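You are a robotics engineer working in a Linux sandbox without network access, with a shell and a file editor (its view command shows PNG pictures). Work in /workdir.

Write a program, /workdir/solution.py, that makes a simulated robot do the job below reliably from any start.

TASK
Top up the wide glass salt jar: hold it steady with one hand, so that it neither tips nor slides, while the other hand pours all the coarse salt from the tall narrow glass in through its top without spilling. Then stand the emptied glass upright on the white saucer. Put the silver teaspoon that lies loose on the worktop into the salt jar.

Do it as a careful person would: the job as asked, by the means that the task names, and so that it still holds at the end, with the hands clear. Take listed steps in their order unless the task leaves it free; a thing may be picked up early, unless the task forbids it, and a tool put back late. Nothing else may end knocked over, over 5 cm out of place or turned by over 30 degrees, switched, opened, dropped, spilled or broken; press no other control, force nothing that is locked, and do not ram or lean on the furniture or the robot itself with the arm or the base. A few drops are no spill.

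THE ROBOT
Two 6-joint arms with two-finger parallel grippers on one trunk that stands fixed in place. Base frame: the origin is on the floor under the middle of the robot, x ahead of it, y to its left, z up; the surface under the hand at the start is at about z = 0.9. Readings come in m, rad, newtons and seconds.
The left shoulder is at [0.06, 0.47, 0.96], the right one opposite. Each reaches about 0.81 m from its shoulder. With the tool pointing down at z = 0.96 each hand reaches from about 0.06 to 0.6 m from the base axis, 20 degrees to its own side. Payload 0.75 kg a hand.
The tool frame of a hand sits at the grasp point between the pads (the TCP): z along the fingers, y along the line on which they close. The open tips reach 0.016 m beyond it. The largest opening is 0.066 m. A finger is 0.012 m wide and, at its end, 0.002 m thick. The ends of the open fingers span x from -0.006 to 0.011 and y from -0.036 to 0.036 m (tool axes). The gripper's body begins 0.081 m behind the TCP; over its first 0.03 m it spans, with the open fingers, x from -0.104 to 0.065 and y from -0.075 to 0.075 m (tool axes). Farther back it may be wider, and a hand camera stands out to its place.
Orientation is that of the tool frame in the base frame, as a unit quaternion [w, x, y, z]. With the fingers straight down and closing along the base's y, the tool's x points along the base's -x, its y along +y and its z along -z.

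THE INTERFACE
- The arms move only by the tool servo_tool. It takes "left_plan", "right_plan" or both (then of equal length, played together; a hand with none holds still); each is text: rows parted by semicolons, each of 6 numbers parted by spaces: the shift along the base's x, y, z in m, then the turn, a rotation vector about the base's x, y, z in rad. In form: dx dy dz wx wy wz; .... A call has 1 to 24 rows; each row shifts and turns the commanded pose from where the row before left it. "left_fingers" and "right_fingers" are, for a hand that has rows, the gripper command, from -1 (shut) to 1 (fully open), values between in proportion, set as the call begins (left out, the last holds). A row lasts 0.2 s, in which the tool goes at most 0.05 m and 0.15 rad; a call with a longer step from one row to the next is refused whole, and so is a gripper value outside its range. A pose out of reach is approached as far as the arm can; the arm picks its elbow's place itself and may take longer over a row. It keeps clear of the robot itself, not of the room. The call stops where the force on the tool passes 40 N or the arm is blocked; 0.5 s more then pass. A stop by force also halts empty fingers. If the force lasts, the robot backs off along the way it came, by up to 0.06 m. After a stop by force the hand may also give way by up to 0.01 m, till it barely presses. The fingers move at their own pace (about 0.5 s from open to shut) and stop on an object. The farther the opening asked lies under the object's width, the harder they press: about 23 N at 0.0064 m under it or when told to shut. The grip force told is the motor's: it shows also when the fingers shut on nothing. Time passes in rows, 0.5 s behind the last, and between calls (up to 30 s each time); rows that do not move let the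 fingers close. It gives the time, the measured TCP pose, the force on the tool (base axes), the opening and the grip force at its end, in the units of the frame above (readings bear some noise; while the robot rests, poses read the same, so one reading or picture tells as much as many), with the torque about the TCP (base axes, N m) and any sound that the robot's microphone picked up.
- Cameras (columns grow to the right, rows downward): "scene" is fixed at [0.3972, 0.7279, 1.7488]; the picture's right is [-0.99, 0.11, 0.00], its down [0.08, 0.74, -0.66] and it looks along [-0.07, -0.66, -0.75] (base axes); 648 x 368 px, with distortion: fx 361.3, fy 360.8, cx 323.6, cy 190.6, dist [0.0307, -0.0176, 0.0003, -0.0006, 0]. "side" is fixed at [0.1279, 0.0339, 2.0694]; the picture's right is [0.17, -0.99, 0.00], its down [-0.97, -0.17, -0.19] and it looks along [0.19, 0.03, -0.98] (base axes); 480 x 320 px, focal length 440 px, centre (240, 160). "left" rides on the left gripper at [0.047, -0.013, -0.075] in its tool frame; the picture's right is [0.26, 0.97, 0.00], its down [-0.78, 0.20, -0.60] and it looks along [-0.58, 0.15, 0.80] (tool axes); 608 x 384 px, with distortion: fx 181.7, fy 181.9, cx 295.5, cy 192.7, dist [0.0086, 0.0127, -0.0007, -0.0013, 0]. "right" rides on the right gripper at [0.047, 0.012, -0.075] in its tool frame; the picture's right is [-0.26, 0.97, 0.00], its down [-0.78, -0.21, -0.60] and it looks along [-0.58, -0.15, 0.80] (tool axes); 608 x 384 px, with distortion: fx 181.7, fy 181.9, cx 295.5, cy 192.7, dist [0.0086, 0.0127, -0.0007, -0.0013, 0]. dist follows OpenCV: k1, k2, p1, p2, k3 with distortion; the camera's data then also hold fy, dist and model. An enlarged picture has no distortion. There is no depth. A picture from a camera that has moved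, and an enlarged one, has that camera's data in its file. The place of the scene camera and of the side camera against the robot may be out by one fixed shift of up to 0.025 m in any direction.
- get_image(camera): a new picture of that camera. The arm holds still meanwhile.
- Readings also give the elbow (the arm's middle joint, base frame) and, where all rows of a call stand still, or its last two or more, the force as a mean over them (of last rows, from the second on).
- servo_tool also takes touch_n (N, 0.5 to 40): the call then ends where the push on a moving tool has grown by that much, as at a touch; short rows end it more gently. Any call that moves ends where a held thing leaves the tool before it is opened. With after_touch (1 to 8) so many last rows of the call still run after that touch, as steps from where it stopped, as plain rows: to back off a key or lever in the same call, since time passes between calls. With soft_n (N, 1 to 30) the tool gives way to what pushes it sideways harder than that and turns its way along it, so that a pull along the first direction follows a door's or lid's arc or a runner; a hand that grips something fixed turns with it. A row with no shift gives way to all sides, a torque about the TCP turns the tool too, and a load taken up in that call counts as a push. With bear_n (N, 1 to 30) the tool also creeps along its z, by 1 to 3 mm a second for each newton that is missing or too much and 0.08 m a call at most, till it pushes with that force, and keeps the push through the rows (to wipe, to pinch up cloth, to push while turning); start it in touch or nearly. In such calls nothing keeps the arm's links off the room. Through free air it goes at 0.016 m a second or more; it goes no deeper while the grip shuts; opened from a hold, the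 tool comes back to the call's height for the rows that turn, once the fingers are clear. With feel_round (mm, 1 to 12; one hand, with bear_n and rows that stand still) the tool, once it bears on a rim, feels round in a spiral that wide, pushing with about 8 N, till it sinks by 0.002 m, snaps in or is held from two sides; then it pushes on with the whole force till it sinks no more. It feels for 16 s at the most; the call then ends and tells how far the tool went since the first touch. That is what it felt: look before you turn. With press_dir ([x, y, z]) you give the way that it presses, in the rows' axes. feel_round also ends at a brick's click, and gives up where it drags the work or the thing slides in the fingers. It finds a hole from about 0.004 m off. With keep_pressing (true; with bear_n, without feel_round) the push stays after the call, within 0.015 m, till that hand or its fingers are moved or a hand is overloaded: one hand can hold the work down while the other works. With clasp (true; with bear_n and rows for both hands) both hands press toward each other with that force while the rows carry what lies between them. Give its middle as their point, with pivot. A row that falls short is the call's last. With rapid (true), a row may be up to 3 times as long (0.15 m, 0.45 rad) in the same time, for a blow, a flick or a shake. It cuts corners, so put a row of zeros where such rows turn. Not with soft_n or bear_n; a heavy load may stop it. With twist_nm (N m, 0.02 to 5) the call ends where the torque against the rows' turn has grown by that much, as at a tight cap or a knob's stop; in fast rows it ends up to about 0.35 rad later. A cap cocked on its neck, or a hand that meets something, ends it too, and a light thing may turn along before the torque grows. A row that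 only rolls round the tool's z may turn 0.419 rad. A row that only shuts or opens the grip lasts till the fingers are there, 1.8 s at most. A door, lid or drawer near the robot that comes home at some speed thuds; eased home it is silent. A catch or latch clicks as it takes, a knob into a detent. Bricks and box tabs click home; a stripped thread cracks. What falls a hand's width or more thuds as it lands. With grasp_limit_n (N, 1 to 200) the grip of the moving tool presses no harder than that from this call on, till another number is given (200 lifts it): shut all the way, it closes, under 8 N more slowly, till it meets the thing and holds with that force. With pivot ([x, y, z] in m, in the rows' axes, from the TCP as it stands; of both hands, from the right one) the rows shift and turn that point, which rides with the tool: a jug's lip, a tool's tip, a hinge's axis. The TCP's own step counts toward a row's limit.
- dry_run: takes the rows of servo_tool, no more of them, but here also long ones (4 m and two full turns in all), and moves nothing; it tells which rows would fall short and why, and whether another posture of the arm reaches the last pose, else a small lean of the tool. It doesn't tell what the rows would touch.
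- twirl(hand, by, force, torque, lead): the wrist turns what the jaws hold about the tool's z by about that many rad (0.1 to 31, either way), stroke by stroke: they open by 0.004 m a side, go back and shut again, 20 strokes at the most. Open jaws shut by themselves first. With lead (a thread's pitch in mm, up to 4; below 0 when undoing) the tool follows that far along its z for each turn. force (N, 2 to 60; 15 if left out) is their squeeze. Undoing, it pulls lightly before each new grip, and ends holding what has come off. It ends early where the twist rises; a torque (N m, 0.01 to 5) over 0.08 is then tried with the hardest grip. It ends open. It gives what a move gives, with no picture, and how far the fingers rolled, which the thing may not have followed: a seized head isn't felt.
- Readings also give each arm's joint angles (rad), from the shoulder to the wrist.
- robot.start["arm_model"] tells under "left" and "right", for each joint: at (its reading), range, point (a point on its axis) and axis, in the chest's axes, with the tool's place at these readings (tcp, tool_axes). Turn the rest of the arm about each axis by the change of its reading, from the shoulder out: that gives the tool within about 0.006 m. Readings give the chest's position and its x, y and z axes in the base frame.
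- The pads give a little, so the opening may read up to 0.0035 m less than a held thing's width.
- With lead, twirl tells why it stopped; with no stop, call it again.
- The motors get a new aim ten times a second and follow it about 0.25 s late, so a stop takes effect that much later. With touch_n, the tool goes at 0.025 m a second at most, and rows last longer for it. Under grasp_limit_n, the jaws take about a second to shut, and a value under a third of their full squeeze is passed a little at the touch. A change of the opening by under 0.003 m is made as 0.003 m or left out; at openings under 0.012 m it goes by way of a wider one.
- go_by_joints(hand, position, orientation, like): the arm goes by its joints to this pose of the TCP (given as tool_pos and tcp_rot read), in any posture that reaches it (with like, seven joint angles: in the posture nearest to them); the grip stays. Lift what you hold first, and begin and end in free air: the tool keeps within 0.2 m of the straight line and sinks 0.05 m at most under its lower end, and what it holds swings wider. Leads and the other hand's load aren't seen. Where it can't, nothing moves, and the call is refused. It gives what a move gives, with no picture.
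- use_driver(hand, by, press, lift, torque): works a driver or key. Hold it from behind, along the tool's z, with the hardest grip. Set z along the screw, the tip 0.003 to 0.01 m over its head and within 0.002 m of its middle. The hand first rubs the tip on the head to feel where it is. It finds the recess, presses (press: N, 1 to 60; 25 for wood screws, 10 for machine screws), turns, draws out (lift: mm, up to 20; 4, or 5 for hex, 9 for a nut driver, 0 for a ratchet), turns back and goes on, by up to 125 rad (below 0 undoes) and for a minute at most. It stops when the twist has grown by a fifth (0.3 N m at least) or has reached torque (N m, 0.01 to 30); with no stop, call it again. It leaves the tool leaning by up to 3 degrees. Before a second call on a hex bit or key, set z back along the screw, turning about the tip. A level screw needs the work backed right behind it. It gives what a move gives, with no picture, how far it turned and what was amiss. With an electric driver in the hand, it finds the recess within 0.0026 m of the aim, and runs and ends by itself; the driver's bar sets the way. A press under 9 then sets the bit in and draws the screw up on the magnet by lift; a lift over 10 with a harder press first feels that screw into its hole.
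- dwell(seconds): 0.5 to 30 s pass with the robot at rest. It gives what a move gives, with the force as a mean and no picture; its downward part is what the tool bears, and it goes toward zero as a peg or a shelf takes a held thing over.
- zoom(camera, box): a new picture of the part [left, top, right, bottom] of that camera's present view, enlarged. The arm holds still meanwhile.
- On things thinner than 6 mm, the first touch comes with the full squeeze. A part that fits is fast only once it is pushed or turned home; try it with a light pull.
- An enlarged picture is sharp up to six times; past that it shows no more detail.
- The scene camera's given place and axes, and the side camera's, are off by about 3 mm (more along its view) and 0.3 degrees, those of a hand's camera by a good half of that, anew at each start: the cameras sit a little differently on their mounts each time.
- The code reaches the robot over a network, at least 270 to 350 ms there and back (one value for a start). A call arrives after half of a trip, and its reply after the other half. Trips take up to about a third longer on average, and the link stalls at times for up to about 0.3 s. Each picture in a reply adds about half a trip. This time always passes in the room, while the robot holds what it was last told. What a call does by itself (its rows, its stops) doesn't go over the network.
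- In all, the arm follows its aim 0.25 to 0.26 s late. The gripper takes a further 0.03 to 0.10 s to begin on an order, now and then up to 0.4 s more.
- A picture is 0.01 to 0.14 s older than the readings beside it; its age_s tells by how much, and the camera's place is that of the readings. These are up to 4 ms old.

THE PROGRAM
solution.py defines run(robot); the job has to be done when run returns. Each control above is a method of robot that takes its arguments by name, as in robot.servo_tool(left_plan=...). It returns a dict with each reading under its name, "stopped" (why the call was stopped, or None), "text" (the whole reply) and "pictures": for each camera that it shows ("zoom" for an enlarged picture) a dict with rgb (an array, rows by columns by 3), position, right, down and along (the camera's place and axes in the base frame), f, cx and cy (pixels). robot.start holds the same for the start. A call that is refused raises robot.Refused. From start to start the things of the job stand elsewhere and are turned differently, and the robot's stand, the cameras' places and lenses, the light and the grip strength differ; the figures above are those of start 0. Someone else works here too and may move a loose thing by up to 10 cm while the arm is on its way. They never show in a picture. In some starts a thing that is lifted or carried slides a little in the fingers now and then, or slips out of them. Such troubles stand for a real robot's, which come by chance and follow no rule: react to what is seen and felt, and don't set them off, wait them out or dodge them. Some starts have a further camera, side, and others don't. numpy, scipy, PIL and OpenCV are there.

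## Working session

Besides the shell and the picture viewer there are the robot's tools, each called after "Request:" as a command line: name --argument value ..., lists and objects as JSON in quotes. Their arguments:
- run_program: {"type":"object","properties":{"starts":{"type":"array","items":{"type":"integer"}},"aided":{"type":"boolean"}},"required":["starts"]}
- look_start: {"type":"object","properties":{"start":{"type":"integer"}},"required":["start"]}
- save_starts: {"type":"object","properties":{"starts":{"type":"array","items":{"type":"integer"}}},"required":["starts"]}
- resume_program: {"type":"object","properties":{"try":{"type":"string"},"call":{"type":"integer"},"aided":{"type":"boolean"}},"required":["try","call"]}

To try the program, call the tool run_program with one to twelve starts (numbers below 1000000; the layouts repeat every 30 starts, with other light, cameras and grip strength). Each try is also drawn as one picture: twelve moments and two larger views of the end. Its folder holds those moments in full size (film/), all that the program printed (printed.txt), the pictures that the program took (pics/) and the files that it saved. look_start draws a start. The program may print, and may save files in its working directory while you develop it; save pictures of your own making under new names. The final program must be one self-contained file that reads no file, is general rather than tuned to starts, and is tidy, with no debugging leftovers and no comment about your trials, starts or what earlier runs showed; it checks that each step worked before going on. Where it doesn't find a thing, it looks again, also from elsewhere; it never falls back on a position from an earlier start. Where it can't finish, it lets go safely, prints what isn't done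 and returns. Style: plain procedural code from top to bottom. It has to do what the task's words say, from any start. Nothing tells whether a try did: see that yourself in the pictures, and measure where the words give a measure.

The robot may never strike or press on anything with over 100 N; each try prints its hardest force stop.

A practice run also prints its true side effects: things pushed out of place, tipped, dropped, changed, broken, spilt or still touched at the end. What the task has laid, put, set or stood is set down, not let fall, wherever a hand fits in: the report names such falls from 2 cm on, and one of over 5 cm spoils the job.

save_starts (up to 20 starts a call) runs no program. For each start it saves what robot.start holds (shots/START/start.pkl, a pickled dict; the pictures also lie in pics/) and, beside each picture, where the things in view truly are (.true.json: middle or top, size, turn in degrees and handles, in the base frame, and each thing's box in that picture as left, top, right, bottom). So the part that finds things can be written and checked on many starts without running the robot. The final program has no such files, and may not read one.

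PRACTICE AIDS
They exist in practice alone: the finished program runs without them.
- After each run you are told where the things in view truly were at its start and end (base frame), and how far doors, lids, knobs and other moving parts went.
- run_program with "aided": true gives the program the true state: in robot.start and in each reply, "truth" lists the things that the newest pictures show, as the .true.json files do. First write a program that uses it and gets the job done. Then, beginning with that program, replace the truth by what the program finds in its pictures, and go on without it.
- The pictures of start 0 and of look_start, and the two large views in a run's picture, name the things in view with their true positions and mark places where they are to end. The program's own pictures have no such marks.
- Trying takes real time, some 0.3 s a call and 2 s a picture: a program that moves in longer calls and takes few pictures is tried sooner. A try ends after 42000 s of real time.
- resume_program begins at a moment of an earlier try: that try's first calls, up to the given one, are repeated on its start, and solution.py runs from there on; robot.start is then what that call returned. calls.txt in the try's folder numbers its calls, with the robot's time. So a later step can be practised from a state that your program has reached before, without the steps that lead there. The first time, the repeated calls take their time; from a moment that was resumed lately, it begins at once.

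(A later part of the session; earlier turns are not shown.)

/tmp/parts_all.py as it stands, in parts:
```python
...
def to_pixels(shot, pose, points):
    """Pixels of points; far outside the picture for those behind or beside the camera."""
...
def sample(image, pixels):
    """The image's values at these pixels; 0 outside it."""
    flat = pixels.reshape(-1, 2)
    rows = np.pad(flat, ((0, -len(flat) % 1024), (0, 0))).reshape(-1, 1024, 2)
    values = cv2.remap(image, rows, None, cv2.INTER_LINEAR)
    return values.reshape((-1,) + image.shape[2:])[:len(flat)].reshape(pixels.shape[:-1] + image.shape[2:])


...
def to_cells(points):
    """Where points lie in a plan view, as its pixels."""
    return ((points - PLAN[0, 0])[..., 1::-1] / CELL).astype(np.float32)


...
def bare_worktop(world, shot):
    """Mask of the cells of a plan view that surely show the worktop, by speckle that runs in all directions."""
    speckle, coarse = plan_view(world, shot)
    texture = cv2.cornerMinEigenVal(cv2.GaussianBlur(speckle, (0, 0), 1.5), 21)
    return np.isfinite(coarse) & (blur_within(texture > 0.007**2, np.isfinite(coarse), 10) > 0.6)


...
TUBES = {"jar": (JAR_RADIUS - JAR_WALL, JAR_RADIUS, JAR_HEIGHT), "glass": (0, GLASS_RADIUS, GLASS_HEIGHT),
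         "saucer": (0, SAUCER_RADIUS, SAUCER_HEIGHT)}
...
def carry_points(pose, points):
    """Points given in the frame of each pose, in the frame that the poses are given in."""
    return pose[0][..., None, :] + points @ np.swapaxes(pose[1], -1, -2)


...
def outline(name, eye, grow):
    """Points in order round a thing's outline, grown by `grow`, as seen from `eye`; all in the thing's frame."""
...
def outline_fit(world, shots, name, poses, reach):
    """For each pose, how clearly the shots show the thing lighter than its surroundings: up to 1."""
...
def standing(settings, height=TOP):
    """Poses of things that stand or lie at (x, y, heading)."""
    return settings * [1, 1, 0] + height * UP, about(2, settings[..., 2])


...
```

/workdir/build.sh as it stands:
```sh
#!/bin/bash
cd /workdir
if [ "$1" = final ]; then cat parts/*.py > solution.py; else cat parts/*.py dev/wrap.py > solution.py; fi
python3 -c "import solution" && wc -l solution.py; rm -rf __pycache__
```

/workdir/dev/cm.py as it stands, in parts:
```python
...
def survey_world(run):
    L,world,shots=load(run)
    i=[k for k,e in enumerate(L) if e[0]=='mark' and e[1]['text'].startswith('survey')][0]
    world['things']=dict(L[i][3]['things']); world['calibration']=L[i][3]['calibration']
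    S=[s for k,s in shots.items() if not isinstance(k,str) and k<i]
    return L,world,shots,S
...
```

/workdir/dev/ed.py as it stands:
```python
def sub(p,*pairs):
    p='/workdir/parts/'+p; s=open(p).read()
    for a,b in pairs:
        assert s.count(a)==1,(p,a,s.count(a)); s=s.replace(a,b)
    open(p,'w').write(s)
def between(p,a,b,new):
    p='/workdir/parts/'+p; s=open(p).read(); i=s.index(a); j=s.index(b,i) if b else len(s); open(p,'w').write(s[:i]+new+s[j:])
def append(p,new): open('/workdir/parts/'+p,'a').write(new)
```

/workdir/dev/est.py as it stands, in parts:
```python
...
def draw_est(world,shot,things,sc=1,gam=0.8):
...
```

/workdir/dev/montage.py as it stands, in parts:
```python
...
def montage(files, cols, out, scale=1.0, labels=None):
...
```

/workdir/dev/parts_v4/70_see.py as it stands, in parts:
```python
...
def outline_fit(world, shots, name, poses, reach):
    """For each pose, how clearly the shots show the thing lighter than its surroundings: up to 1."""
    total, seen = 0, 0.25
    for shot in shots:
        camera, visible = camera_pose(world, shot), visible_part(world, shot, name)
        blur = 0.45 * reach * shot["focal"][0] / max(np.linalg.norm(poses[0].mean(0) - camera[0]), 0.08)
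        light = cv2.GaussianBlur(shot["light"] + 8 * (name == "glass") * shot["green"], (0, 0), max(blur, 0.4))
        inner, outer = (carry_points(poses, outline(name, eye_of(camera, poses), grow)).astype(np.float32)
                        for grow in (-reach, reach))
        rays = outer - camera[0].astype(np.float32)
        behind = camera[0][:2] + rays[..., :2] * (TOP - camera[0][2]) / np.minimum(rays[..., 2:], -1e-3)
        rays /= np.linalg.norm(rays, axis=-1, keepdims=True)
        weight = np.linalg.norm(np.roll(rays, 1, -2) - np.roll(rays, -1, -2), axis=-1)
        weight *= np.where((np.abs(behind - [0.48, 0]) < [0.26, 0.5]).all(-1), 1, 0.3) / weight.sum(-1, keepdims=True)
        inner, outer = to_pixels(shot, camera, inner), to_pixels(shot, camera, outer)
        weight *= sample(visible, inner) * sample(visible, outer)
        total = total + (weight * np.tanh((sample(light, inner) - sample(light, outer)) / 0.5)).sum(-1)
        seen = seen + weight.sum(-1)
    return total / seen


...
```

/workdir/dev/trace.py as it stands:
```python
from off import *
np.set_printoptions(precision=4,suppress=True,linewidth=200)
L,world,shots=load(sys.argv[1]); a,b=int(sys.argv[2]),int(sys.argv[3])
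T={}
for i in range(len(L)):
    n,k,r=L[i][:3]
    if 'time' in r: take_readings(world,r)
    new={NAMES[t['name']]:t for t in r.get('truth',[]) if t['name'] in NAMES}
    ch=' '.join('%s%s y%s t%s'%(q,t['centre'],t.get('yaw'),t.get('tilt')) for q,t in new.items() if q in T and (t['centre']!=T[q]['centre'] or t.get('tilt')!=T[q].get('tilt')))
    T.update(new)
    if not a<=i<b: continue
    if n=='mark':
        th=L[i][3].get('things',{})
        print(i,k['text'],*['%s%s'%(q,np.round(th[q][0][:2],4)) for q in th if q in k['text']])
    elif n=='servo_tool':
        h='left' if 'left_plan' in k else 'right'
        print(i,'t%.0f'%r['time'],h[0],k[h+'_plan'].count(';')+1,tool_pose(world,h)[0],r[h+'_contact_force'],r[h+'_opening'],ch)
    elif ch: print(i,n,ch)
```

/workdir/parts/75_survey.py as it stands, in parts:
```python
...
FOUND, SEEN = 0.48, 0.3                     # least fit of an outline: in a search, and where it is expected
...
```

Request:
run_program --starts '[98,102,115,120,132,128]'

```text
start 98: the program ran to its end; ended at 485 s after 192 calls; force stops 0; side effects: none; picture: runs/033_start98/film.png
truly, at the start (base frame, m): salt jar middle [0.29, -0.038, 0.959], turned 62.0 degrees; beer glass middle [0.571, -0.082, 0.963], turned -111.0 degrees; saucer middle [0.403, -0.299, 0.907], turned 117.0 degrees; long teaspoon middle [0.424, 0.35, 0.904], turned -122.0 degrees; washer spin speed button middle [0.2, 0.478, 0.776], slid to -0.0 (shut 0.0, open 0.002); washer temperature button middle [0.2, 0.546, 0.776], slid to -0.0 (shut 0.0, open 0.002); washer start button middle [0.2, 0.384, 0.776], slid to -0.0 (shut 0.0, open 0.002); washer programme dial middle [0.192, 0.641, 0.793], turned to 0.0 degrees (shut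 0.0, open 270.0); slotted turner middle [0.635, -0.475, 0.951], turned -49.0 degrees; saucepan middle [0.451, -0.802, 0.967], turned 75.0 degrees
truly, at the end (base frame, m): salt jar middle [0.291, -0.041, 0.959], turned 65.0 degrees; beer glass middle [0.406, -0.298, 0.969], turned -150.0 degrees; saucer middle [0.403, -0.299, 0.907], turned 117.0 degrees; long teaspoon middle [0.29, -0.043, 0.97], turned 75.0 degrees; dishwasher delay button middle [0.238, -0.224, 0.783], slid to -0.0 (shut 0.0, open 0.002); dishwasher power button middle [0.238, 0.113, 0.783], slid to -0.0 (shut 0.0, open 0.002); dishwasher eco button middle [0.238, 0.069, 0.783], slid to -0.0 (shut 0.0, open 0.002); washer start button middle [0.2, 0.384, 0.776], slid to -0.0 (shut 0.0, open 0.002); dishwasher auto button middle [0.238, 0.037, 0.783], slid to -0.0 (shut 0.0, open 0.002); dishwasher quick button middle [0.238, -0.027, 0.783], slid to -0.0 (shut 0.0, open 0.002); dishwasher intensive button middle [0.238, 0.005, 0.783], slid to -0.0 (shut 0.0, open 0.002); washer spin speed button middle [0.2, 0.478, 0.776], slid to -0.0 (shut 0.0, open 0.002)
truly, parts that move: washer spin speed button slides from 0 (shut) to 2 (open) mm: -0 at the start, -0 to -0 on the way, -0 at the end; washer temperature button slides from 0 (shut) to 2 (open) mm: -0 at the start, -0 to -0 on the way, -0 at the end; washer start button slides from 0 (shut) to 2 (open) mm: -0 at the start, -0 to -0 on the way, -0 at the end; washer programme dial turns from 0 (shut) to 270 (open) degrees: 0 at the start, 0 to 0 on the way, 0 at the end; dishwasher power button slides from 0 (shut) to 2 (open) mm: -0 at the start, -0 to -0 on the way, -0 at the end; dishwasher eco button slides from 0 (shut) to 2 (open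) mm: -0 at the start, -0 to -0 on the way, -0 at the end; dishwasher auto button slides from 0 (shut) to 2 (open) mm: -0 at the start, -0 to -0 on the way, -0 at the end; dishwasher intensive button slides from 0 (shut) to 2 (open) mm: -0 at the start, -0 to -0 on the way, -0 at the end
Done: the salt is in the jar, the glass on the saucer and the teaspoon in the jar.

start 102: the program ran to its end; ended at 486 s after 185 calls; force stops 0; side effects: none; picture: runs/033_start102/film.png
truly, at the start (base frame, m): salt jar middle [0.34, 0.073, 0.959], turned -158.0 degrees; beer glass middle [0.481, -0.187, 0.963], turned -97.0 degrees; saucer middle [0.344, -0.179, 0.907], turned -167.0 degrees; long teaspoon middle [0.393, 0.422, 0.904], turned -56.0 degrees; saucepan middle [0.451, -0.752, 0.967], turned 75.0 degrees; slotted turner middle [0.635, -0.425, 0.951], turned -49.0 degrees; washer programme dial middle [0.192, 0.691, 0.793], turned to 0.0 degrees (shut 0.0, open 270.0)
truly, at the end (base frame, m): salt jar middle [0.341, 0.073, 0.959], turned -158.0 degrees; beer glass middle [0.348, -0.178, 0.969], turned -82.0 degrees; saucer middle [0.344, -0.179, 0.907], turned -167.0 degrees; long teaspoon middle [0.341, 0.067, 0.975], turned 180.0 degrees; dishwasher power button middle [0.238, 0.163, 0.783], slid to -0.0 (shut 0.0, open 0.002); dishwasher half load button middle [0.238, -0.211, 0.783], slid to -0.0 (shut 0.0, open 0.002); dishwasher delay button middle [0.238, -0.174, 0.783], slid to -0.0 (shut 0.0, open 0.002); dishwasher eco button middle [0.238, 0.119, 0.783], slid to -0.0 (shut 0.0, open 0.002); dishwasher auto button middle [0.238, 0.087, 0.783], slid to -0.0 (shut 0.0, open 0.002); dishwasher intensive button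 middle [0.238, 0.055, 0.783], slid to -0.0 (shut 0.0, open 0.002); dishwasher quick button middle [0.238, 0.023, 0.783], slid to -0.0 (shut 0.0, open 0.002); washer start button middle [0.2, 0.434, 0.776], slid to -0.0 (shut 0.0, open 0.002)
truly, parts that move: washer programme dial turns from 0 (shut) to 270 (open) degrees: 0 at the start, 0 to 0 on the way, 0 at the end; tongs arm turns from 0 (shut) to 18 (open) degrees: 0.2 at the start, 0.2 to 0.2 on the way, 0.2 at the end; washer start button slides from 0 (shut) to 2 (open) mm: -0 at the start, -0 to -0 on the way, -0 at the end; washer spin speed button slides from 0 (shut) to 2 (open) mm: -0 at the start, -0 to -0 on the way, -0 at the end; washer extra rinse button slides from 0 (shut) to 2 (open) mm: -0 at the start, -0 to -0 on the way, -0 at the end; washer temperature button slides from 0 (shut) to 2 (open) mm: -0 at the start, -0 to -0 on the way, -0 at the end; dishwasher start button slides from 0 (shut) to 2 (open) mm: -0 at the start, -0 to -0 on the way, -0 at the end; dishwasher half load button slides from 0 (shut) to 2 (open) mm: -0 at the start, -0 to -0 on the way, -0 at the end
Done: the salt is in the jar, the glass on the saucer and the teaspoon in the jar.

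start 115: the program ran to its end; ended at 486 s after 192 calls; force stops 0; side effects: none; picture: runs/033_start115/film.png
truly, at the start (base frame, m): salt jar middle [0.388, 0.067, 0.959], turned -142.0 degrees; beer glass middle [0.514, -0.168, 0.963], turned 5.0 degrees; saucer middle [0.315, -0.156, 0.907], turned -169.0 degrees; long teaspoon middle [0.465, 0.267, 0.904], turned 67.0 degrees; washer programme dial middle [0.192, 0.641, 0.793], turned to 0.0 degrees (shut 0.0, open 270.0); slotted turner middle [0.635, -0.475, 0.951], turned -49.0 degrees; saucepan middle [0.451, -0.802, 0.967], turned 75.0 degrees
truly, at the end (base frame, m): salt jar middle [0.389, 0.067, 0.959], turned -141.0 degrees; beer glass middle [0.317, -0.156, 0.969], turned 10.0 degrees; saucer middle [0.315, -0.156, 0.907], turned -169.0 degrees; long teaspoon middle [0.388, 0.065, 0.977], turned 178.0 degrees; dishwasher delay button middle [0.238, -0.224, 0.783], slid to -0.0 (shut 0.0, open 0.002); dishwasher power button middle [0.238, 0.113, 0.783], slid to -0.0 (shut 0.0, open 0.002); dishwasher eco button middle [0.238, 0.069, 0.783], slid to -0.0 (shut 0.0, open 0.002); dishwasher auto button middle [0.238, 0.037, 0.783], slid to -0.0 (shut 0.0, open 0.002); dishwasher quick button middle [0.238, -0.027, 0.783], slid to -0.0 (shut 0.0, open 0.002); dishwasher intensive button middle [0.238, 0.005, 0.783], slid to -0.0 (shut 0.0, open 0.002)
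truly, parts that move: washer programme dial turns from 0 (shut) to 270 (open) degrees: 0 at the start, 0 to 0 on the way, 0 at the end; tongs arm turns from 0 (shut) to 18 (open) degrees: 0.2 at the start, 0.2 to 0.2 on the way, 0.2 at the end; washer start button slides from 0 (shut) to 2 (open) mm: -0 at the start, -0 to -0 on the way, -0 at the end; washer spin speed button slides from 0 (shut) to 2 (open) mm: -0 at the start, -0 to -0 on the way, -0 at the end; washer extra rinse button slides from 0 (shut) to 2 (open) mm: -0 at the start, -0 to -0 on the way, -0 at the end; washer temperature button slides from 0 (shut) to 2 (open) mm: -0 at the start, -0 to -0 on the way, -0 at the end; dishwasher power button slides from 0 (shut) to 2 (open) mm: -0 at the start, -0 to -0 on the way, -0 at the end; dishwasher start button slides from 0 (shut) to 2 (open) mm: -0 at the start, -0 to -0 on the way, -0 at the end
Done: the salt is in the jar, the glass on the saucer and the teaspoon in the jar.

start 120: the program ran to its end; ended at 489 s after 198 calls; force stops 0; side effects: none; picture: runs/033_start120/film.png
truly, at the start (base frame, m): salt jar middle [0.339, 0.022, 0.959], turned -59.0 degrees; beer glass middle [0.536, -0.022, 0.963], turned -98.0 degrees; saucer middle [0.522, -0.162, 0.907], turned -23.0 degrees; long teaspoon middle [0.554, 0.359, 0.904], turned -125.0 degrees; washer start button middle [0.25, 0.434, 0.776], slid to -0.0 (shut 0.0, open 0.002); washer spin speed button middle [0.25, 0.528, 0.776], slid to -0.0 (shut 0.0, open 0.002); washer extra rinse button middle [0.25, 0.562, 0.776], slid to -0.0 (shut 0.0, open 0.002); washer temperature button middle [0.25, 0.596, 0.776], slid to -0.0 (shut 0.0, open 0.002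); dishwasher start button middle [0.288, -0.309, 0.783], slid to -0.0 (shut 0.0, open 0.002); saucepan middle [0.501, -0.752, 0.967], turned 75.0 degrees; washer programme dial middle [0.242, 0.691, 0.793], turned to 0.0 degrees (shut 0.0, open 270.0)
truly, at the end (base frame, m): salt jar middle [0.34, 0.021, 0.959], turned -58.0 degrees; beer glass middle [0.522, -0.164, 0.969], turned -139.0 degrees; saucer middle [0.522, -0.162, 0.907], turned -23.0 degrees; long teaspoon middle [0.347, 0.011, 0.977], turned 78.0 degrees; dishwasher power button middle [0.288, 0.163, 0.783], slid to -0.0 (shut 0.0, open 0.002); dishwasher half load button middle [0.288, -0.211, 0.783], slid to -0.0 (shut 0.0, open 0.002); dishwasher delay button middle [0.288, -0.174, 0.783], slid to -0.0 (shut 0.0, open 0.002); dishwasher eco button middle [0.288, 0.119, 0.783], slid to -0.0 (shut 0.0, open 0.002); dishwasher auto button middle [0.288, 0.087, 0.783], slid to -0.0 (shut 0.0, open 0.002); dishwasher start button middle [0.288, -0.309, 0.783], slid to -0.0 (shut 0.0, open 0.002); dishwasher intensive button middle [0.288, 0.055, 0.783], slid to -0.0 (shut 0.0, open 0.002); dishwasher quick button middle [0.288, 0.023, 0.783], slid to -0.0 (shut 0.0, open 0.002)
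truly, parts that move: washer start button slides from 0 (shut) to 2 (open) mm: -0 at the start, -0 to -0 on the way, -0 at the end; washer spin speed button slides from 0 (shut) to 2 (open) mm: -0 at the start, -0 to -0 on the way, -0 at the end; washer extra rinse button slides from 0 (shut) to 2 (open) mm: -0 at the start, -0 to -0 on the way, -0 at the end; washer temperature button slides from 0 (shut) to 2 (open) mm: -0 at the start, -0 to -0 on the way, -0 at the end; dishwasher start button slides from 0 (shut) to 2 (open) mm: -0 at the start, -0 to -0 on the way, -0 at the end; washer programme dial turns from 0 (shut) to 270 (open) degrees: 0 at the start, 0 to 0 on the way, 0 at the end; dishwasher auto button slides from 0 (shut) to 2 (open) mm: -0 at the start, -0 to -0 on the way, -0 at the end; dishwasher intensive button slides from 0 (shut) to 2 (open) mm: -0 at the start, -0 to -0 on the way, -0 at the end
  [271] close_look spoon -> False
  [272] take_spoon -> False
  [273] put_spoon -> False
Done: the salt is in the jar, the glass on the saucer and the teaspoon in the jar.

start 132: the program ran to its end; ended at 528 s after 209 calls; force stops 0; side effects: none; picture: runs/033_start132/film.png
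truly, at the start (base frame, m): salt jar middle [0.34, 0.073, 0.959], turned -158.0 degrees; beer glass middle [0.481, -0.187, 0.963], turned -97.0 degrees; saucer middle [0.344, -0.179, 0.907], turned -167.0 degrees; long teaspoon middle [0.393, 0.422, 0.904], turned -56.0 degrees; saucepan middle [0.451, -0.752, 0.967], turned 75.0 degrees; dishwasher start button middle [0.238, -0.309, 0.783], slid to -0.0 (shut 0.0, open 0.002); slotted turner middle [0.635, -0.425, 0.951], turned -49.0 degrees; washer programme dial middle [0.192, 0.691, 0.793], turned to 0.0 degrees (shut 0.0, open 270.0)
truly, at the end (base frame, m): salt jar middle [0.341, 0.072, 0.959], turned -157.0 degrees; beer glass middle [0.348, -0.18, 0.969], turned -83.0 degrees; saucer middle [0.344, -0.179, 0.907], turned -167.0 degrees; long teaspoon middle [0.341, 0.066, 0.974], turned -180.0 degrees; dishwasher power button middle [0.238, 0.163, 0.783], slid to -0.0 (shut 0.0, open 0.002); dishwasher half load button middle [0.238, -0.211, 0.783], slid to -0.0 (shut 0.0, open 0.002); dishwasher delay button middle [0.238, -0.174, 0.783], slid to -0.0 (shut 0.0, open 0.002); dishwasher eco button middle [0.238, 0.119, 0.783], slid to -0.0 (shut 0.0, open 0.002); dishwasher start button middle [0.238, -0.309, 0.783], slid to -0.0 (shut 0.0, open 0.002); dishwasher auto button middle [0.238, 0.087, 0.783], slid to -0.0 (shut 0.0, open 0.002); dishwasher intensive button middle [0.238, 0.055, 0.783], slid to -0.0 (shut 0.0, open 0.002); dishwasher quick button middle [0.238, 0.023, 0.783], slid to -0.0 (shut 0.0, open 0.002)
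truly, parts that move: dishwasher start button slides from 0 (shut) to 2 (open) mm: -0 at the start, -0 to -0 on the way, -0 at the end; washer programme dial turns from 0 (shut) to 270 (open) degrees: 0 at the start, 0 to 0 on the way, 0 at the end; dishwasher power button slides from 0 (shut) to 2 (open) mm: -0 at the start, -0 to -0 on the way, -0 at the end; tongs arm turns from 0 (shut) to 18 (open) degrees: 0.2 at the start, 0.2 to 0.2 on the way, 0.2 at the end; dishwasher eco button slides from 0 (shut) to 2 (open) mm: -0 at the start, -0 to -0 on the way, -0 at the end; dishwasher auto button slides from 0 (shut) to 2 (open) mm: -0 at the start, -0 to -0 on the way, -0 at the end; dishwasher intensive button slides from 0 (shut) to 2 (open) mm: -0 at the start, -0 to -0 on the way, -0 at the end; dishwasher quick button slides from 0 (shut) to 2 (open) mm: -0 at the start, -0 to -0 on the way, -0 at the end
  [281] close_look spoon -> False
  [282] take_spoon -> False
  [283] put_spoon -> False
  [301] come_to left spoon -> False
  [302] take_spoon -> False
  [303] put_spoon -> False
Done: the salt is in the jar, the glass on the saucer and the teaspoon in the jar.

start 128: the program ran to its end; ended at 472 s after 189 calls; force stops 0; side effects: none; picture: runs/033_start128/film.png
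truly, at the start (base frame, m): salt jar middle [0.29, -0.038, 0.959], turned 62.0 degrees; beer glass middle [0.571, -0.082, 0.963], turned -111.0 degrees; saucer middle [0.403, -0.299, 0.907], turned 117.0 degrees; long teaspoon middle [0.424, 0.35, 0.904], turned -122.0 degrees; washer programme dial middle [0.192, 0.641, 0.793], turned to 0.0 degrees (shut 0.0, open 270.0); slotted turner middle [0.635, -0.475, 0.951], turned -49.0 degrees; saucepan middle [0.451, -0.802, 0.967], turned 75.0 degrees
truly, at the end (base frame, m): salt jar middle [0.29, -0.037, 0.959], turned 61.0 degrees; beer glass middle [0.406, -0.3, 0.969], turned -145.0 degrees; saucer middle [0.403, -0.299, 0.907], turned 117.0 degrees; long teaspoon middle [0.303, -0.041, 0.984], turned 161.0 degrees; dishwasher delay button middle [0.238, -0.224, 0.783], slid to -0.0 (shut 0.0, open 0.002); dishwasher power button middle [0.238, 0.113, 0.783], slid to -0.0 (shut 0.0, open 0.002); dishwasher eco button middle [0.238, 0.069, 0.783], slid to -0.0 (shut 0.0, open 0.002); dishwasher auto button middle [0.238, 0.037, 0.783], slid to -0.0 (shut 0.0, open 0.002); dishwasher quick button middle [0.238, -0.027, 0.783], slid to -0.0 (shut 0.0, open 0.002); dishwasher intensive button middle [0.238, 0.005, 0.783], slid to -0.0 (shut 0.0, open 0.002)
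truly, parts that move: washer programme dial turns from 0 (shut) to 270 (open) degrees: 0 at the start, 0 to 0 on the way, 0 at the end; tongs arm turns from 0 (shut) to 18 (open) degrees: 0.2 at the start, 0.2 to 0.2 on the way, 0.2 at the end; washer start button slides from 0 (shut) to 2 (open) mm: -0 at the start, -0 to -0 on the way, -0 at the end; washer spin speed button slides from 0 (shut) to 2 (open) mm: -0 at the start, -0 to -0 on the way, -0 at the end; washer extra rinse button slides from 0 (shut) to 2 (open) mm: -0 at the start, -0 to -0 on the way, -0 at the end; washer temperature button slides from 0 (shut) to 2 (open) mm: -0 at the start, -0 to -0 on the way, -0 at the end; dishwasher power button slides from 0 (shut) to 2 (open) mm: -0 at the start, -0 to -0 on the way, -0 at the end; dishwasher eco button slides from 0 (shut) to 2 (open) mm: -0 at the start, -0 to -0 on the way, -0 at the end
Done: the salt is in the jar, the glass on the saucer and the teaspoon in the jar.
```

```bash
cd /workdir/dev; cat endv.py; python3 endv.py 033_start98 033_start102 033_start115 033_start120 033_start132 033_start128
```

```text
# per run: last pour shot, glass on saucer (right cam), jar with spoon (last left shot + last zooms); from pics/ only
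import sys,glob,json,cv2,numpy as np,re
sys.path.insert(0,'/workdir')
def im(f,g=0.85): return (255*(cv2.imread(f)/255.)**g).astype(np.uint8)
rows=[]
for run in sys.argv[1:]:
    P=sorted(glob.glob('/workdir/runs/%s/pics/*.png'%run),key=lambda f:int(f.split('/')[-1].split('_')[0]))
    R=[f for f in P if f.endswith('right.png')]; Lf=[f for f in P if f.endswith('left.png')]; Z=[f for f in P if f.endswith('zoom.png')]
    H=250
    C=open('/workdir/runs/%s/calls.txt'%run).read().splitlines()
    n=int(R[-2].split('/')[-1].split('_')[0])
    for f in R[::-1]:
        j=json.load(open(f[:-4]+'.json'))
        if j['position'][0]>0.17: n=int(f.split('/')[-1].split('_')[0])+1; break
    def fit(a): return cv2.resize(a,(int(a.shape[1]*H/a.shape[0]),H),interpolation=cv2.INTER_AREA)
    row=np.hstack([fit(im([f for f in R if int(f.split('/')[-1].split('_')[0])<n][-1])[20:,150:520]),fit(im(Lf[-1])[:330,100:520]),fit(im(Z[-2])),fit(im(Z[-1]))])
    row=np.pad(row,((0,4),(0,max(0,1500-row.shape[1])),(0,0)))[:,:1500].copy()
    cv2.putText(row,run.split('start')[1],(4,22),0,0.8,(0,255,255),2); rows.append(row)
cv2.imwrite('/workdir/v/m2.png',np.vstack(rows))
```

View /workdir/v/m2.png

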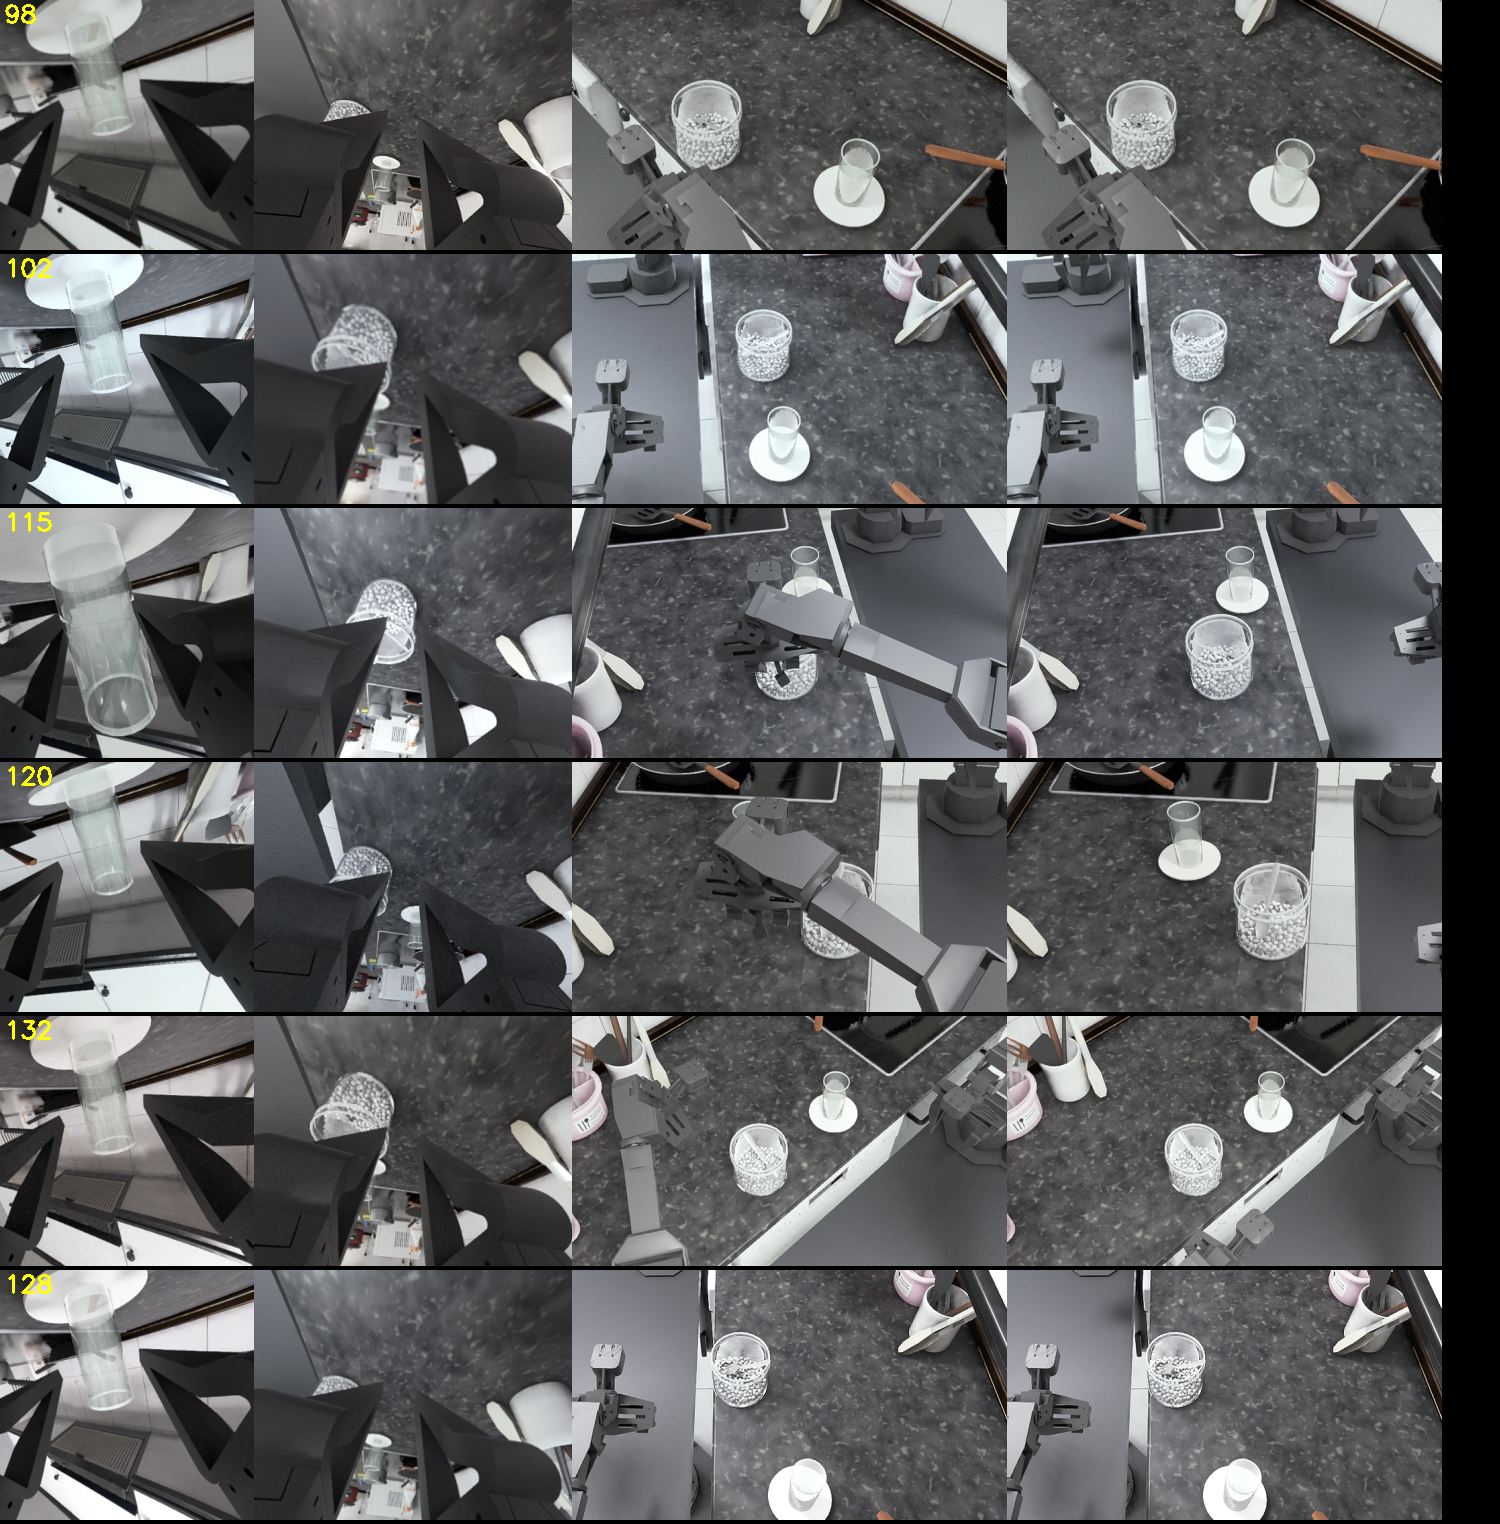

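```bash
cd /workdir/dev; cat est.py | head -40; python3 trace.py 033_start120 255 300 | cut -c1-170; python3 trace.py 033_start132 265 325 | cut -c1-170
```

```text
from off import *
def draw_est(world,shot,things,sc=1,gam=0.8):
    im=canvas(shot,sc,gam); pose=camera_pose(world,shot)
    for name,(p,R) in things.items():
        eye=(pose[0]-p)@R
        dots(im,shot,pose,carry_points((p,R),outline(name,eye,0)),(0,0,255),sc)
        if name=='jar': dots(im,shot,pose,np.vstack([ring(p,r,TOP+JAR_HEIGHT) for r in (0.063,0.058)]),(255,0,0),sc)
    for h in HANDS:
        _,_,p,R=forward(world['arm'][h],shot['joints'][h]+world['calibration'][OFFSETS[h]]); g=shot['opening'][h]/2+0.001
        dots(im,shot,pose,carry_points((p,R),np.array([[x,s*g,0.016] for x in (-0.004,0.007) for s in (-1,1)])),(0,255,0),sc)
    return im
def after(L,i):
    j=i+1
    while j<len(L)-1 and L[j][0]!='servo_tool': j+=1
    return L[j-1][3]['things'] if L[j-1][3] else {}
if __name__=='__main__':
    ims=[];lab=[]
    for spec in sys.argv[3:]:
        run,idx=spec.split(':'); L,world,shots=load(run)
        for i in map(int,idx.split(',')):
            ims.append(draw_est(world,shots[i],after(L,i),float(sys.argv[2]))); lab.append(i)
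    montage(ims,int(sys.argv[1]),'/workdir/v/m1.png',1,lab)
255 travel right -> True
256 stand_glass -> True glass[ 0.5273 -0.1684]
257 plan_spoon -> True spoon[0.5591 0.3545]
258 t409 l 1 [0.4185 0.1949 1.1211] [0.2, -0.1, 1.1] 0.03 
259 set_fingers left -> 0.03
260 t413 l 13 [0.577  0.3793 0.9705] [-25.5, 3.2, -4.7] 0.03 
261 travel left -> True
264 best_of -> [ 1  2 -3] 0.72
265 close_look spoon -> True spoon[0.5601 0.3562]
266 come_to left spoon -> True spoon[0.5601 0.3562]
267 t416 l 6 [0.5746 0.3797 0.9332] [4.3, -0.6, 6.6] 0.03 
268 t418 l 4 [0.5778 0.3814 0.9373] [-23.8, 2.2, -4.1] 0.03 
270 best_of -> [ -8  11 -57] 0.10
271 close_look spoon -> False spoon[0.5601 0.3562]
272 take_spoon -> False spoon[0.5601 0.3562]
273 put_spoon -> False spoon[0.5601 0.3562]
274 t420 l 6 [0.5775 0.3788 0.9725] [-0.3, 1.0, -9.4] 0.03 
278 best_of -> [ 606  339 4196] 0.71
279 search spoon -> [0.606  0.3387 0.9   ] [0. 0. 1.] 0.71 spoon[0.5601 0.3562]
280 recover -> None
281 plan_spoon -> True spoon[0.606  0.3387]
282 t427 l 1 [0.5778 0.3777 0.975 ] [6.4, -0.3, -4.7] 0.03 
283 set_fingers left -> 0.03
284 t432 l 19 [0.5651 0.3317 1.0189] [-19.5, 6.1, -5.8] 0.03 
285 t437 l 18 [0.621  0.362  0.9692] [-29.3, 9.7, -8.0] 0.03 
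286 travel left -> True
289 best_of -> [ 0 -2 -3] 0.68
290 close_look spoon -> True spoon[0.6063 0.3362]
291 come_to left spoon -> True spoon[0.6063 0.3362]
292 t440 l 5 [0.6206 0.3588 0.9356] [19.0, -5.6, 4.5] 0.03 
293 t441 l 4 [0.6216 0.3604 0.939 ] [-3.1, 1.1, -3.4] 0.03 
295 best_of -> [0 0 3] 0.67
296 close_look spoon -> True spoon[0.6063 0.3357]
297 t444 l 6 [0.6205 0.3612 0.9269] [5.7, -2.1, 6.7] 0.03 
298 t445 l 1 [0.6199 0.3613 0.9232] [5.7, -2.9, 5.9] 0.03 
299 t446 l 1 [0.6195 0.3614 0.9211] [6.1, -2.3, 6.0] 0.03 
265 travel right -> True
266 stand_glass -> True glass[ 0.3529 -0.1771]
267 plan_spoon -> True spoon[0.3929 0.4261]
268 t417 l 1 [0.4176 0.1991 1.123 ] [-11.3, 5.9, -10.0] 0.0304 
269 set_fingers left -> 0.0304
270 t423 l 22 [0.417  0.3407 1.0588] [15.7, -4.5, 5.2] 0.0304 
271 t428 l 21 [0.3662 0.4584 0.9642] [13.8, 1.6, 1.5] 0.0304 
272 travel left -> True
275 best_of -> [ 0  1 -3] 0.71
276 close_look spoon -> True spoon[0.3932 0.427 ]
277 come_to left spoon -> True spoon[0.3932 0.427 ]
278 t431 l 5 [0.3721 0.4593 0.9377] [0.6, -0.8, 6.1] 0.0304 
280 best_of -> [ -5 -14  38] 0.13
281 close_look spoon -> False spoon[0.3932 0.427 ]
282 take_spoon -> False spoon[0.3932 0.427 ]
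283 put_spoon -> False spoon[0.3932 0.427 ]
284 t433 l 6 [0.3713 0.4579 0.9667] [0.9, 1.0, -8.8] 0.0304 
288 best_of -> [ 409  515 5410] 0.46
289 search spoon -> [0.4087 0.5153 0.9   ] [0. 0. 1.] 0.46 spoon[0.3932 0.427 ]
290 recover -> None
291 plan_spoon -> True spoon[0.3932 0.427 ]
292 t449 l 1 [0.3718 0.4576 0.9705] [3.3, -0.3, -3.3] 0.0304 
293 set_fingers left -> 0.0304
294 t454 l 18 [0.3918 0.4403 1.0164] [11.3, -0.4, 2.5] 0.0304 
295 t458 l 18 [0.3716 0.4588 0.9691] [-1.6, -2.4, 2.6] 0.0304 
296 travel left -> True
299 best_of -> [ 406  516 5437] 0.50
300 search spoon -> [0.4061 0.5159 0.9   ] [0. 0. 1.] 0.50 spoon[0.3932 0.427 ]
301 come_to left spoon -> False spoon[0.4061 0.5159]
302 take_spoon -> False spoon[0.4061 0.5159]
303 put_spoon -> False spoon[0.4061 0.5159]
304 t462 l 4 [0.3706 0.4591 0.9687] [-6.5, 0.9, -2.7] 0.0304 
308 best_of -> [ 471  453 2456] 0.38
309 search spoon -> [0.4712 0.4528 0.9   ] [0. 0. 1.] 0.38 spoon[0.4061 0.5159]
310 recover -> None
311 plan_spoon -> True spoon[0.4061 0.5159]
312 t471 l 1 [0.3723 0.4594 0.9702] [-5.6, -1.9, -2.1] 0.0304 
313 set_fingers left -> 0.0304
314 t474 l 9 [0.389  0.5387 0.9706] [-11.3, -3.1, -2.8] 0.0304 
315 travel left -> True
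318 best_of -> [ 2  0 -3] 0.63
319 close_look spoon -> True spoon[0.4079 0.5158]
320 come_to left spoon -> True spoon[0.4079 0.5158]
321 t477 l 6 [0.386  0.5372 0.9361] [1.1, 1.8, 6.5] 0.0304 
323 best_of -> [ 0  0 -3] 0.63
324 close_look spoon -> True spoon[0.4077 0.516 ]
```

```bash
cd /workdir/dev; cat ss4.py; cat > q1.py <<'EOF'
from cm import *
from est import draw_est
L,world,shots,S=survey_world('033_start132')
for s in S: s['bare']=bare_worktop(world,s)
world['bare']=(sum(s['bare'] for s in S)>=3).astype(np.float32)
world['things']=dict(L[284][3]['things'])
pose=standing(np.array([[0.4079,0.5158,5.43]]))
ims=[]
for idx in ([285,286,287],[297,298],[305,306,307]):
    sh=[shots[i] for i in idx]
    print([round(float(outline_fit(world,[s],'spoon',pose,0.003)[0]),2) for s in sh],outline_fit(world,sh,'spoon',pose,0.003), sample(world["bare"], to_cells(carry_points(pose, outline('spoon', None, 0.03)))).mean(-1))
    ims+=[draw_est(world,s,{'spoon':(pose[0][0],pose[1][0])},1) for s in sh]
b=(world['bare'][::-1,::-1]*255).astype(np.uint8); ims.append(cv2.resize(cv2.cvtColor(b,cv2.COLOR_GRAY2BGR),None,fx=0.6,fy=0.6))
montage(ims,3,'/workdir/v/m1.png',1,list(range(len(ims))))
EOF
python3 q1.py
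```

```text
from cm import *
for run in sys.argv[1:]:
    L,world,shots,S=survey_world(run); old=dict(world['things'])
    for s in S: s['bare']=bare_worktop(world,s)
    world['bare']=(sum(s['bare'] for s in S)>=3).astype(np.float32)
    find_things(world,S)
    print(run,{k:np.round(1000*(world['things'][k][0]-old[k][0])[:2]) for k in old})
[0.6, 0.15, 0.0] [0.46] [1.]
[0.6, 0.0] [0.6] [1.]
[0.6, 0.11, 0.0] [0.44] [1.]
```

View /workdir/v/m1.png

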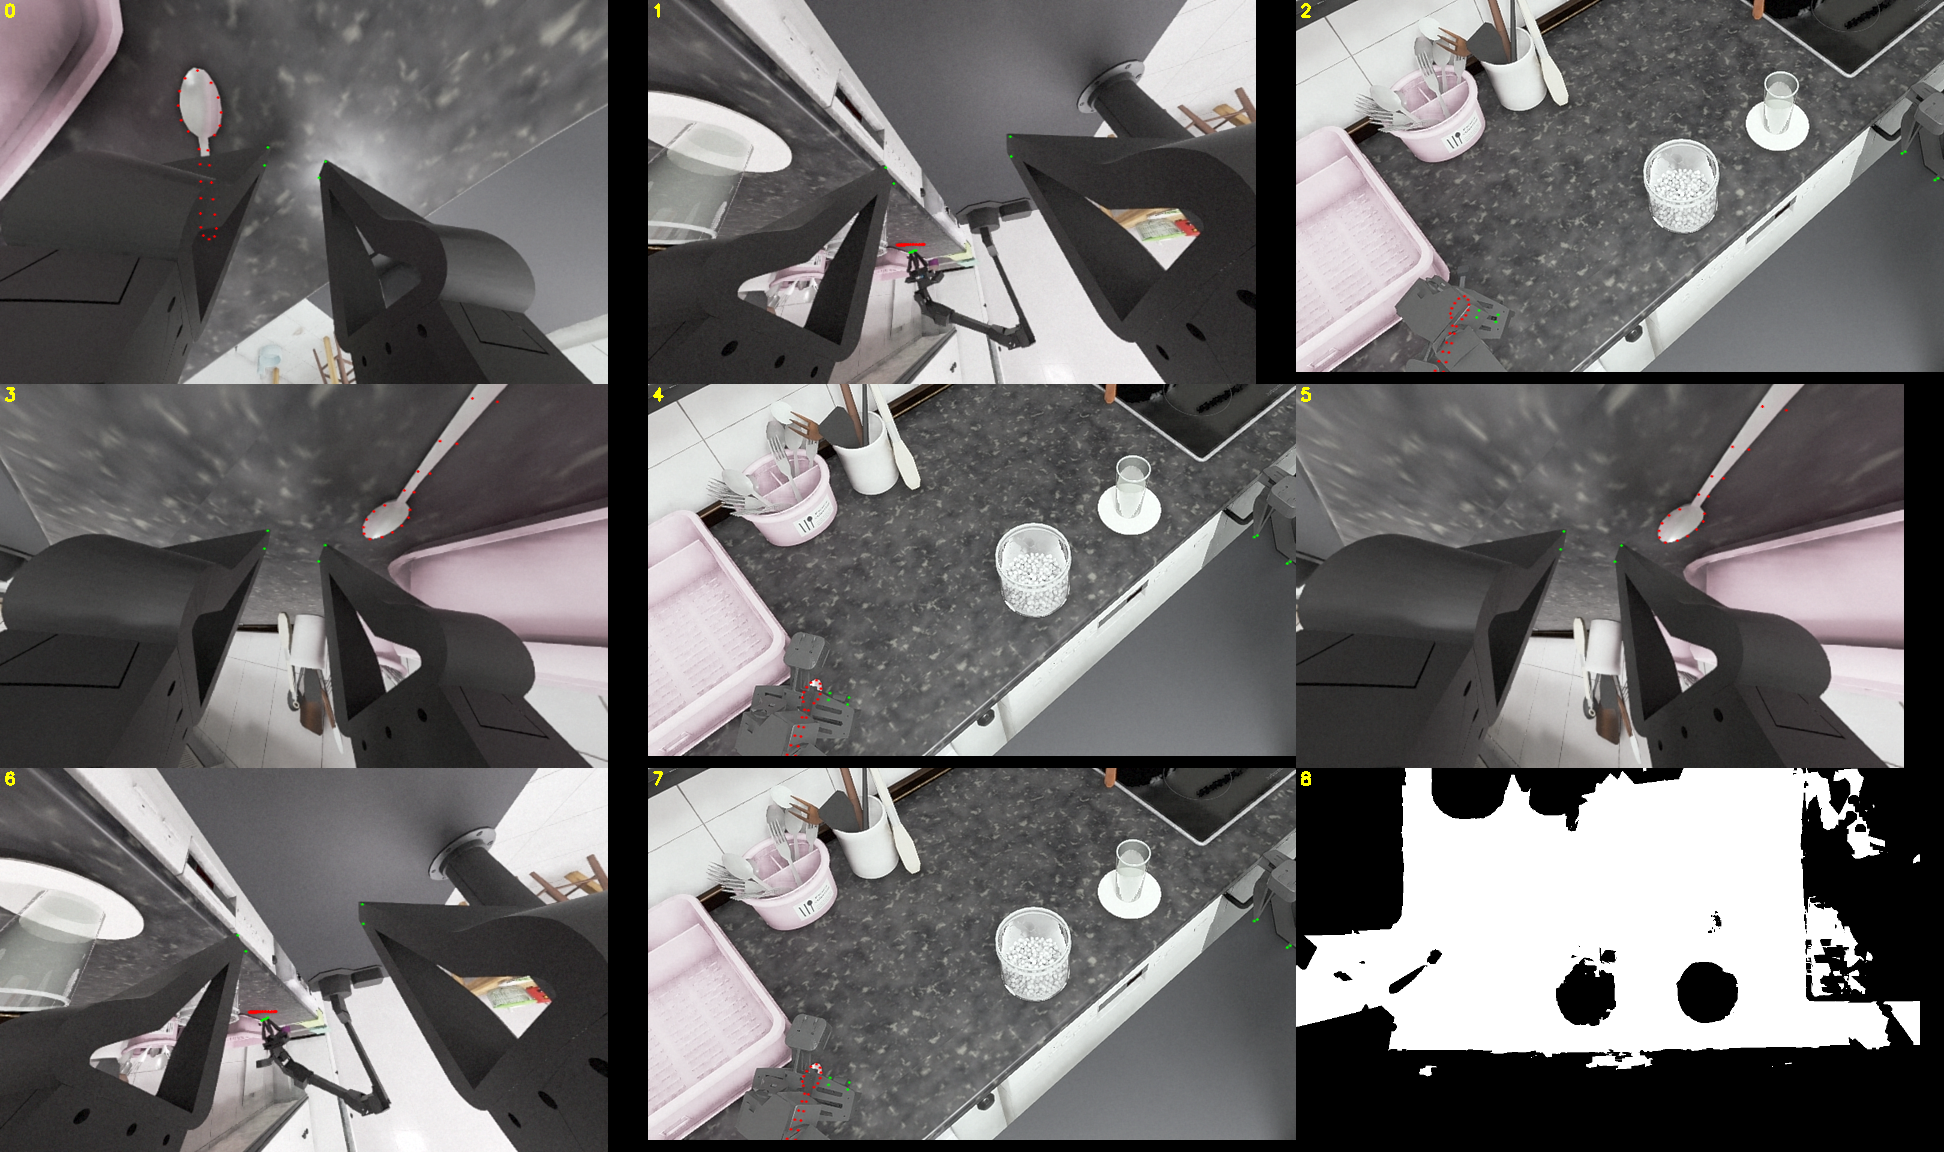

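```bash
cd /workdir/dev; cp -r ../parts parts_v5; python3 - <<'EOF'
from ed import *
sub('70_see.py',("""        weight *= np.where((np.abs(behind - [0.48, 0]) < [0.26, 0.5]).all(-1), 1, 0.3) / weight.sum(-1, keepdims=True)
        inner, outer = to_pixels(shot, camera, inner), to_pixels(shot, camera, outer)
        weight *= sample(visible, inner) * sample(visible, outer)
""","""        before_worktop = (np.abs(behind - [0.48, 0.05]) < [0.26, 0.55]).all(-1)
        weight *= np.where(before_worktop, 1, 0.3) / weight.sum(-1, keepdims=True)
        inner, outer = to_pixels(shot, camera, inner), to_pixels(shot, camera, outer)
        resolved = np.minimum(np.linalg.norm(outer - inner, axis=-1) * 0.0015 / reach, 1)
        weight *= resolved * sample(visible, inner) * sample(visible, outer)
"""))
EOF
cat > q2.py <<'EOF'
from cm import *
old={}; exec(''.join(open(f).read() for f in sorted(glob.glob('parts_v5/*.py'))),old)
A=[]
for run in sys.argv[1:]:
    L,world,shots,S=survey_world(run)
    i0=S[-1]['index']; groups=[S]; g=[]
    for i,e in enumerate(L):
        if i<=i0: continue
        if i in shots: g.append(shots[i])
        elif e[0]!='mark' or True:
            if any(s['zoomed'] for s in g): groups.append(g)
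            g=[]
    for g in groups:
        things=dict(L[g[-1]['index']][3]['things']) or dict(world['things']); w={**world,'things':things}
        for n,(p,R) in things.items():
            a=old['outline_fit'](w,g,n,(p[None],R[None]),0.004)[0]; b=outline_fit(w,g,n,(p[None],R[None]),0.004)[0]
            A.append((n,a,b))
            if (a>FOUND)!=(b>FOUND) or (a>SEEN)!=(b>SEEN): print(run,g[0]['index'],n,'%.2f -> %.2f'%(a,b))
for n in TUBES.keys()|{'spoon'}:
    d=np.array([x[1:] for x in A if x[0]==n]); print(n,len(d),np.percentile(d,[5,25,50],axis=0).T.round(2).tolist(),'diff',np.percentile(d[:,1]-d[:,0],[0,50,100]).round(2))
EOF
time python3 q2.py $(cd ../runs; ls -d 030_* 031_* 033_*)
```

```text
033_start132 305 spoon 0.48 -> 0.58
spoon 279 [[0.0, 0.47, 0.75], [0.0, 0.49, 0.75]] diff [-0.03  0.    0.11]
saucer 301 [[0.43, 0.69, 0.76], [0.43, 0.69, 0.76]] diff [-0.02  0.    0.01]
glass 187 [[0.16, 0.24, 0.3], [0.16, 0.24, 0.3]] diff [-0.  0.  0.]
jar 301 [[0.52, 0.68, 0.73], [0.52, 0.68, 0.73]] diff [-0.01  0.    0.  ]
real	0m30.731s
user	0m27.816s
sys	0m2.014s
```

```bash
cd /workdir; awk 'length>120' parts/*.py; ./build.sh; grep -n "^NO_SIDE" solution.py
```

```text
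1782 solution.py
1734:NO_SIDE = False
```

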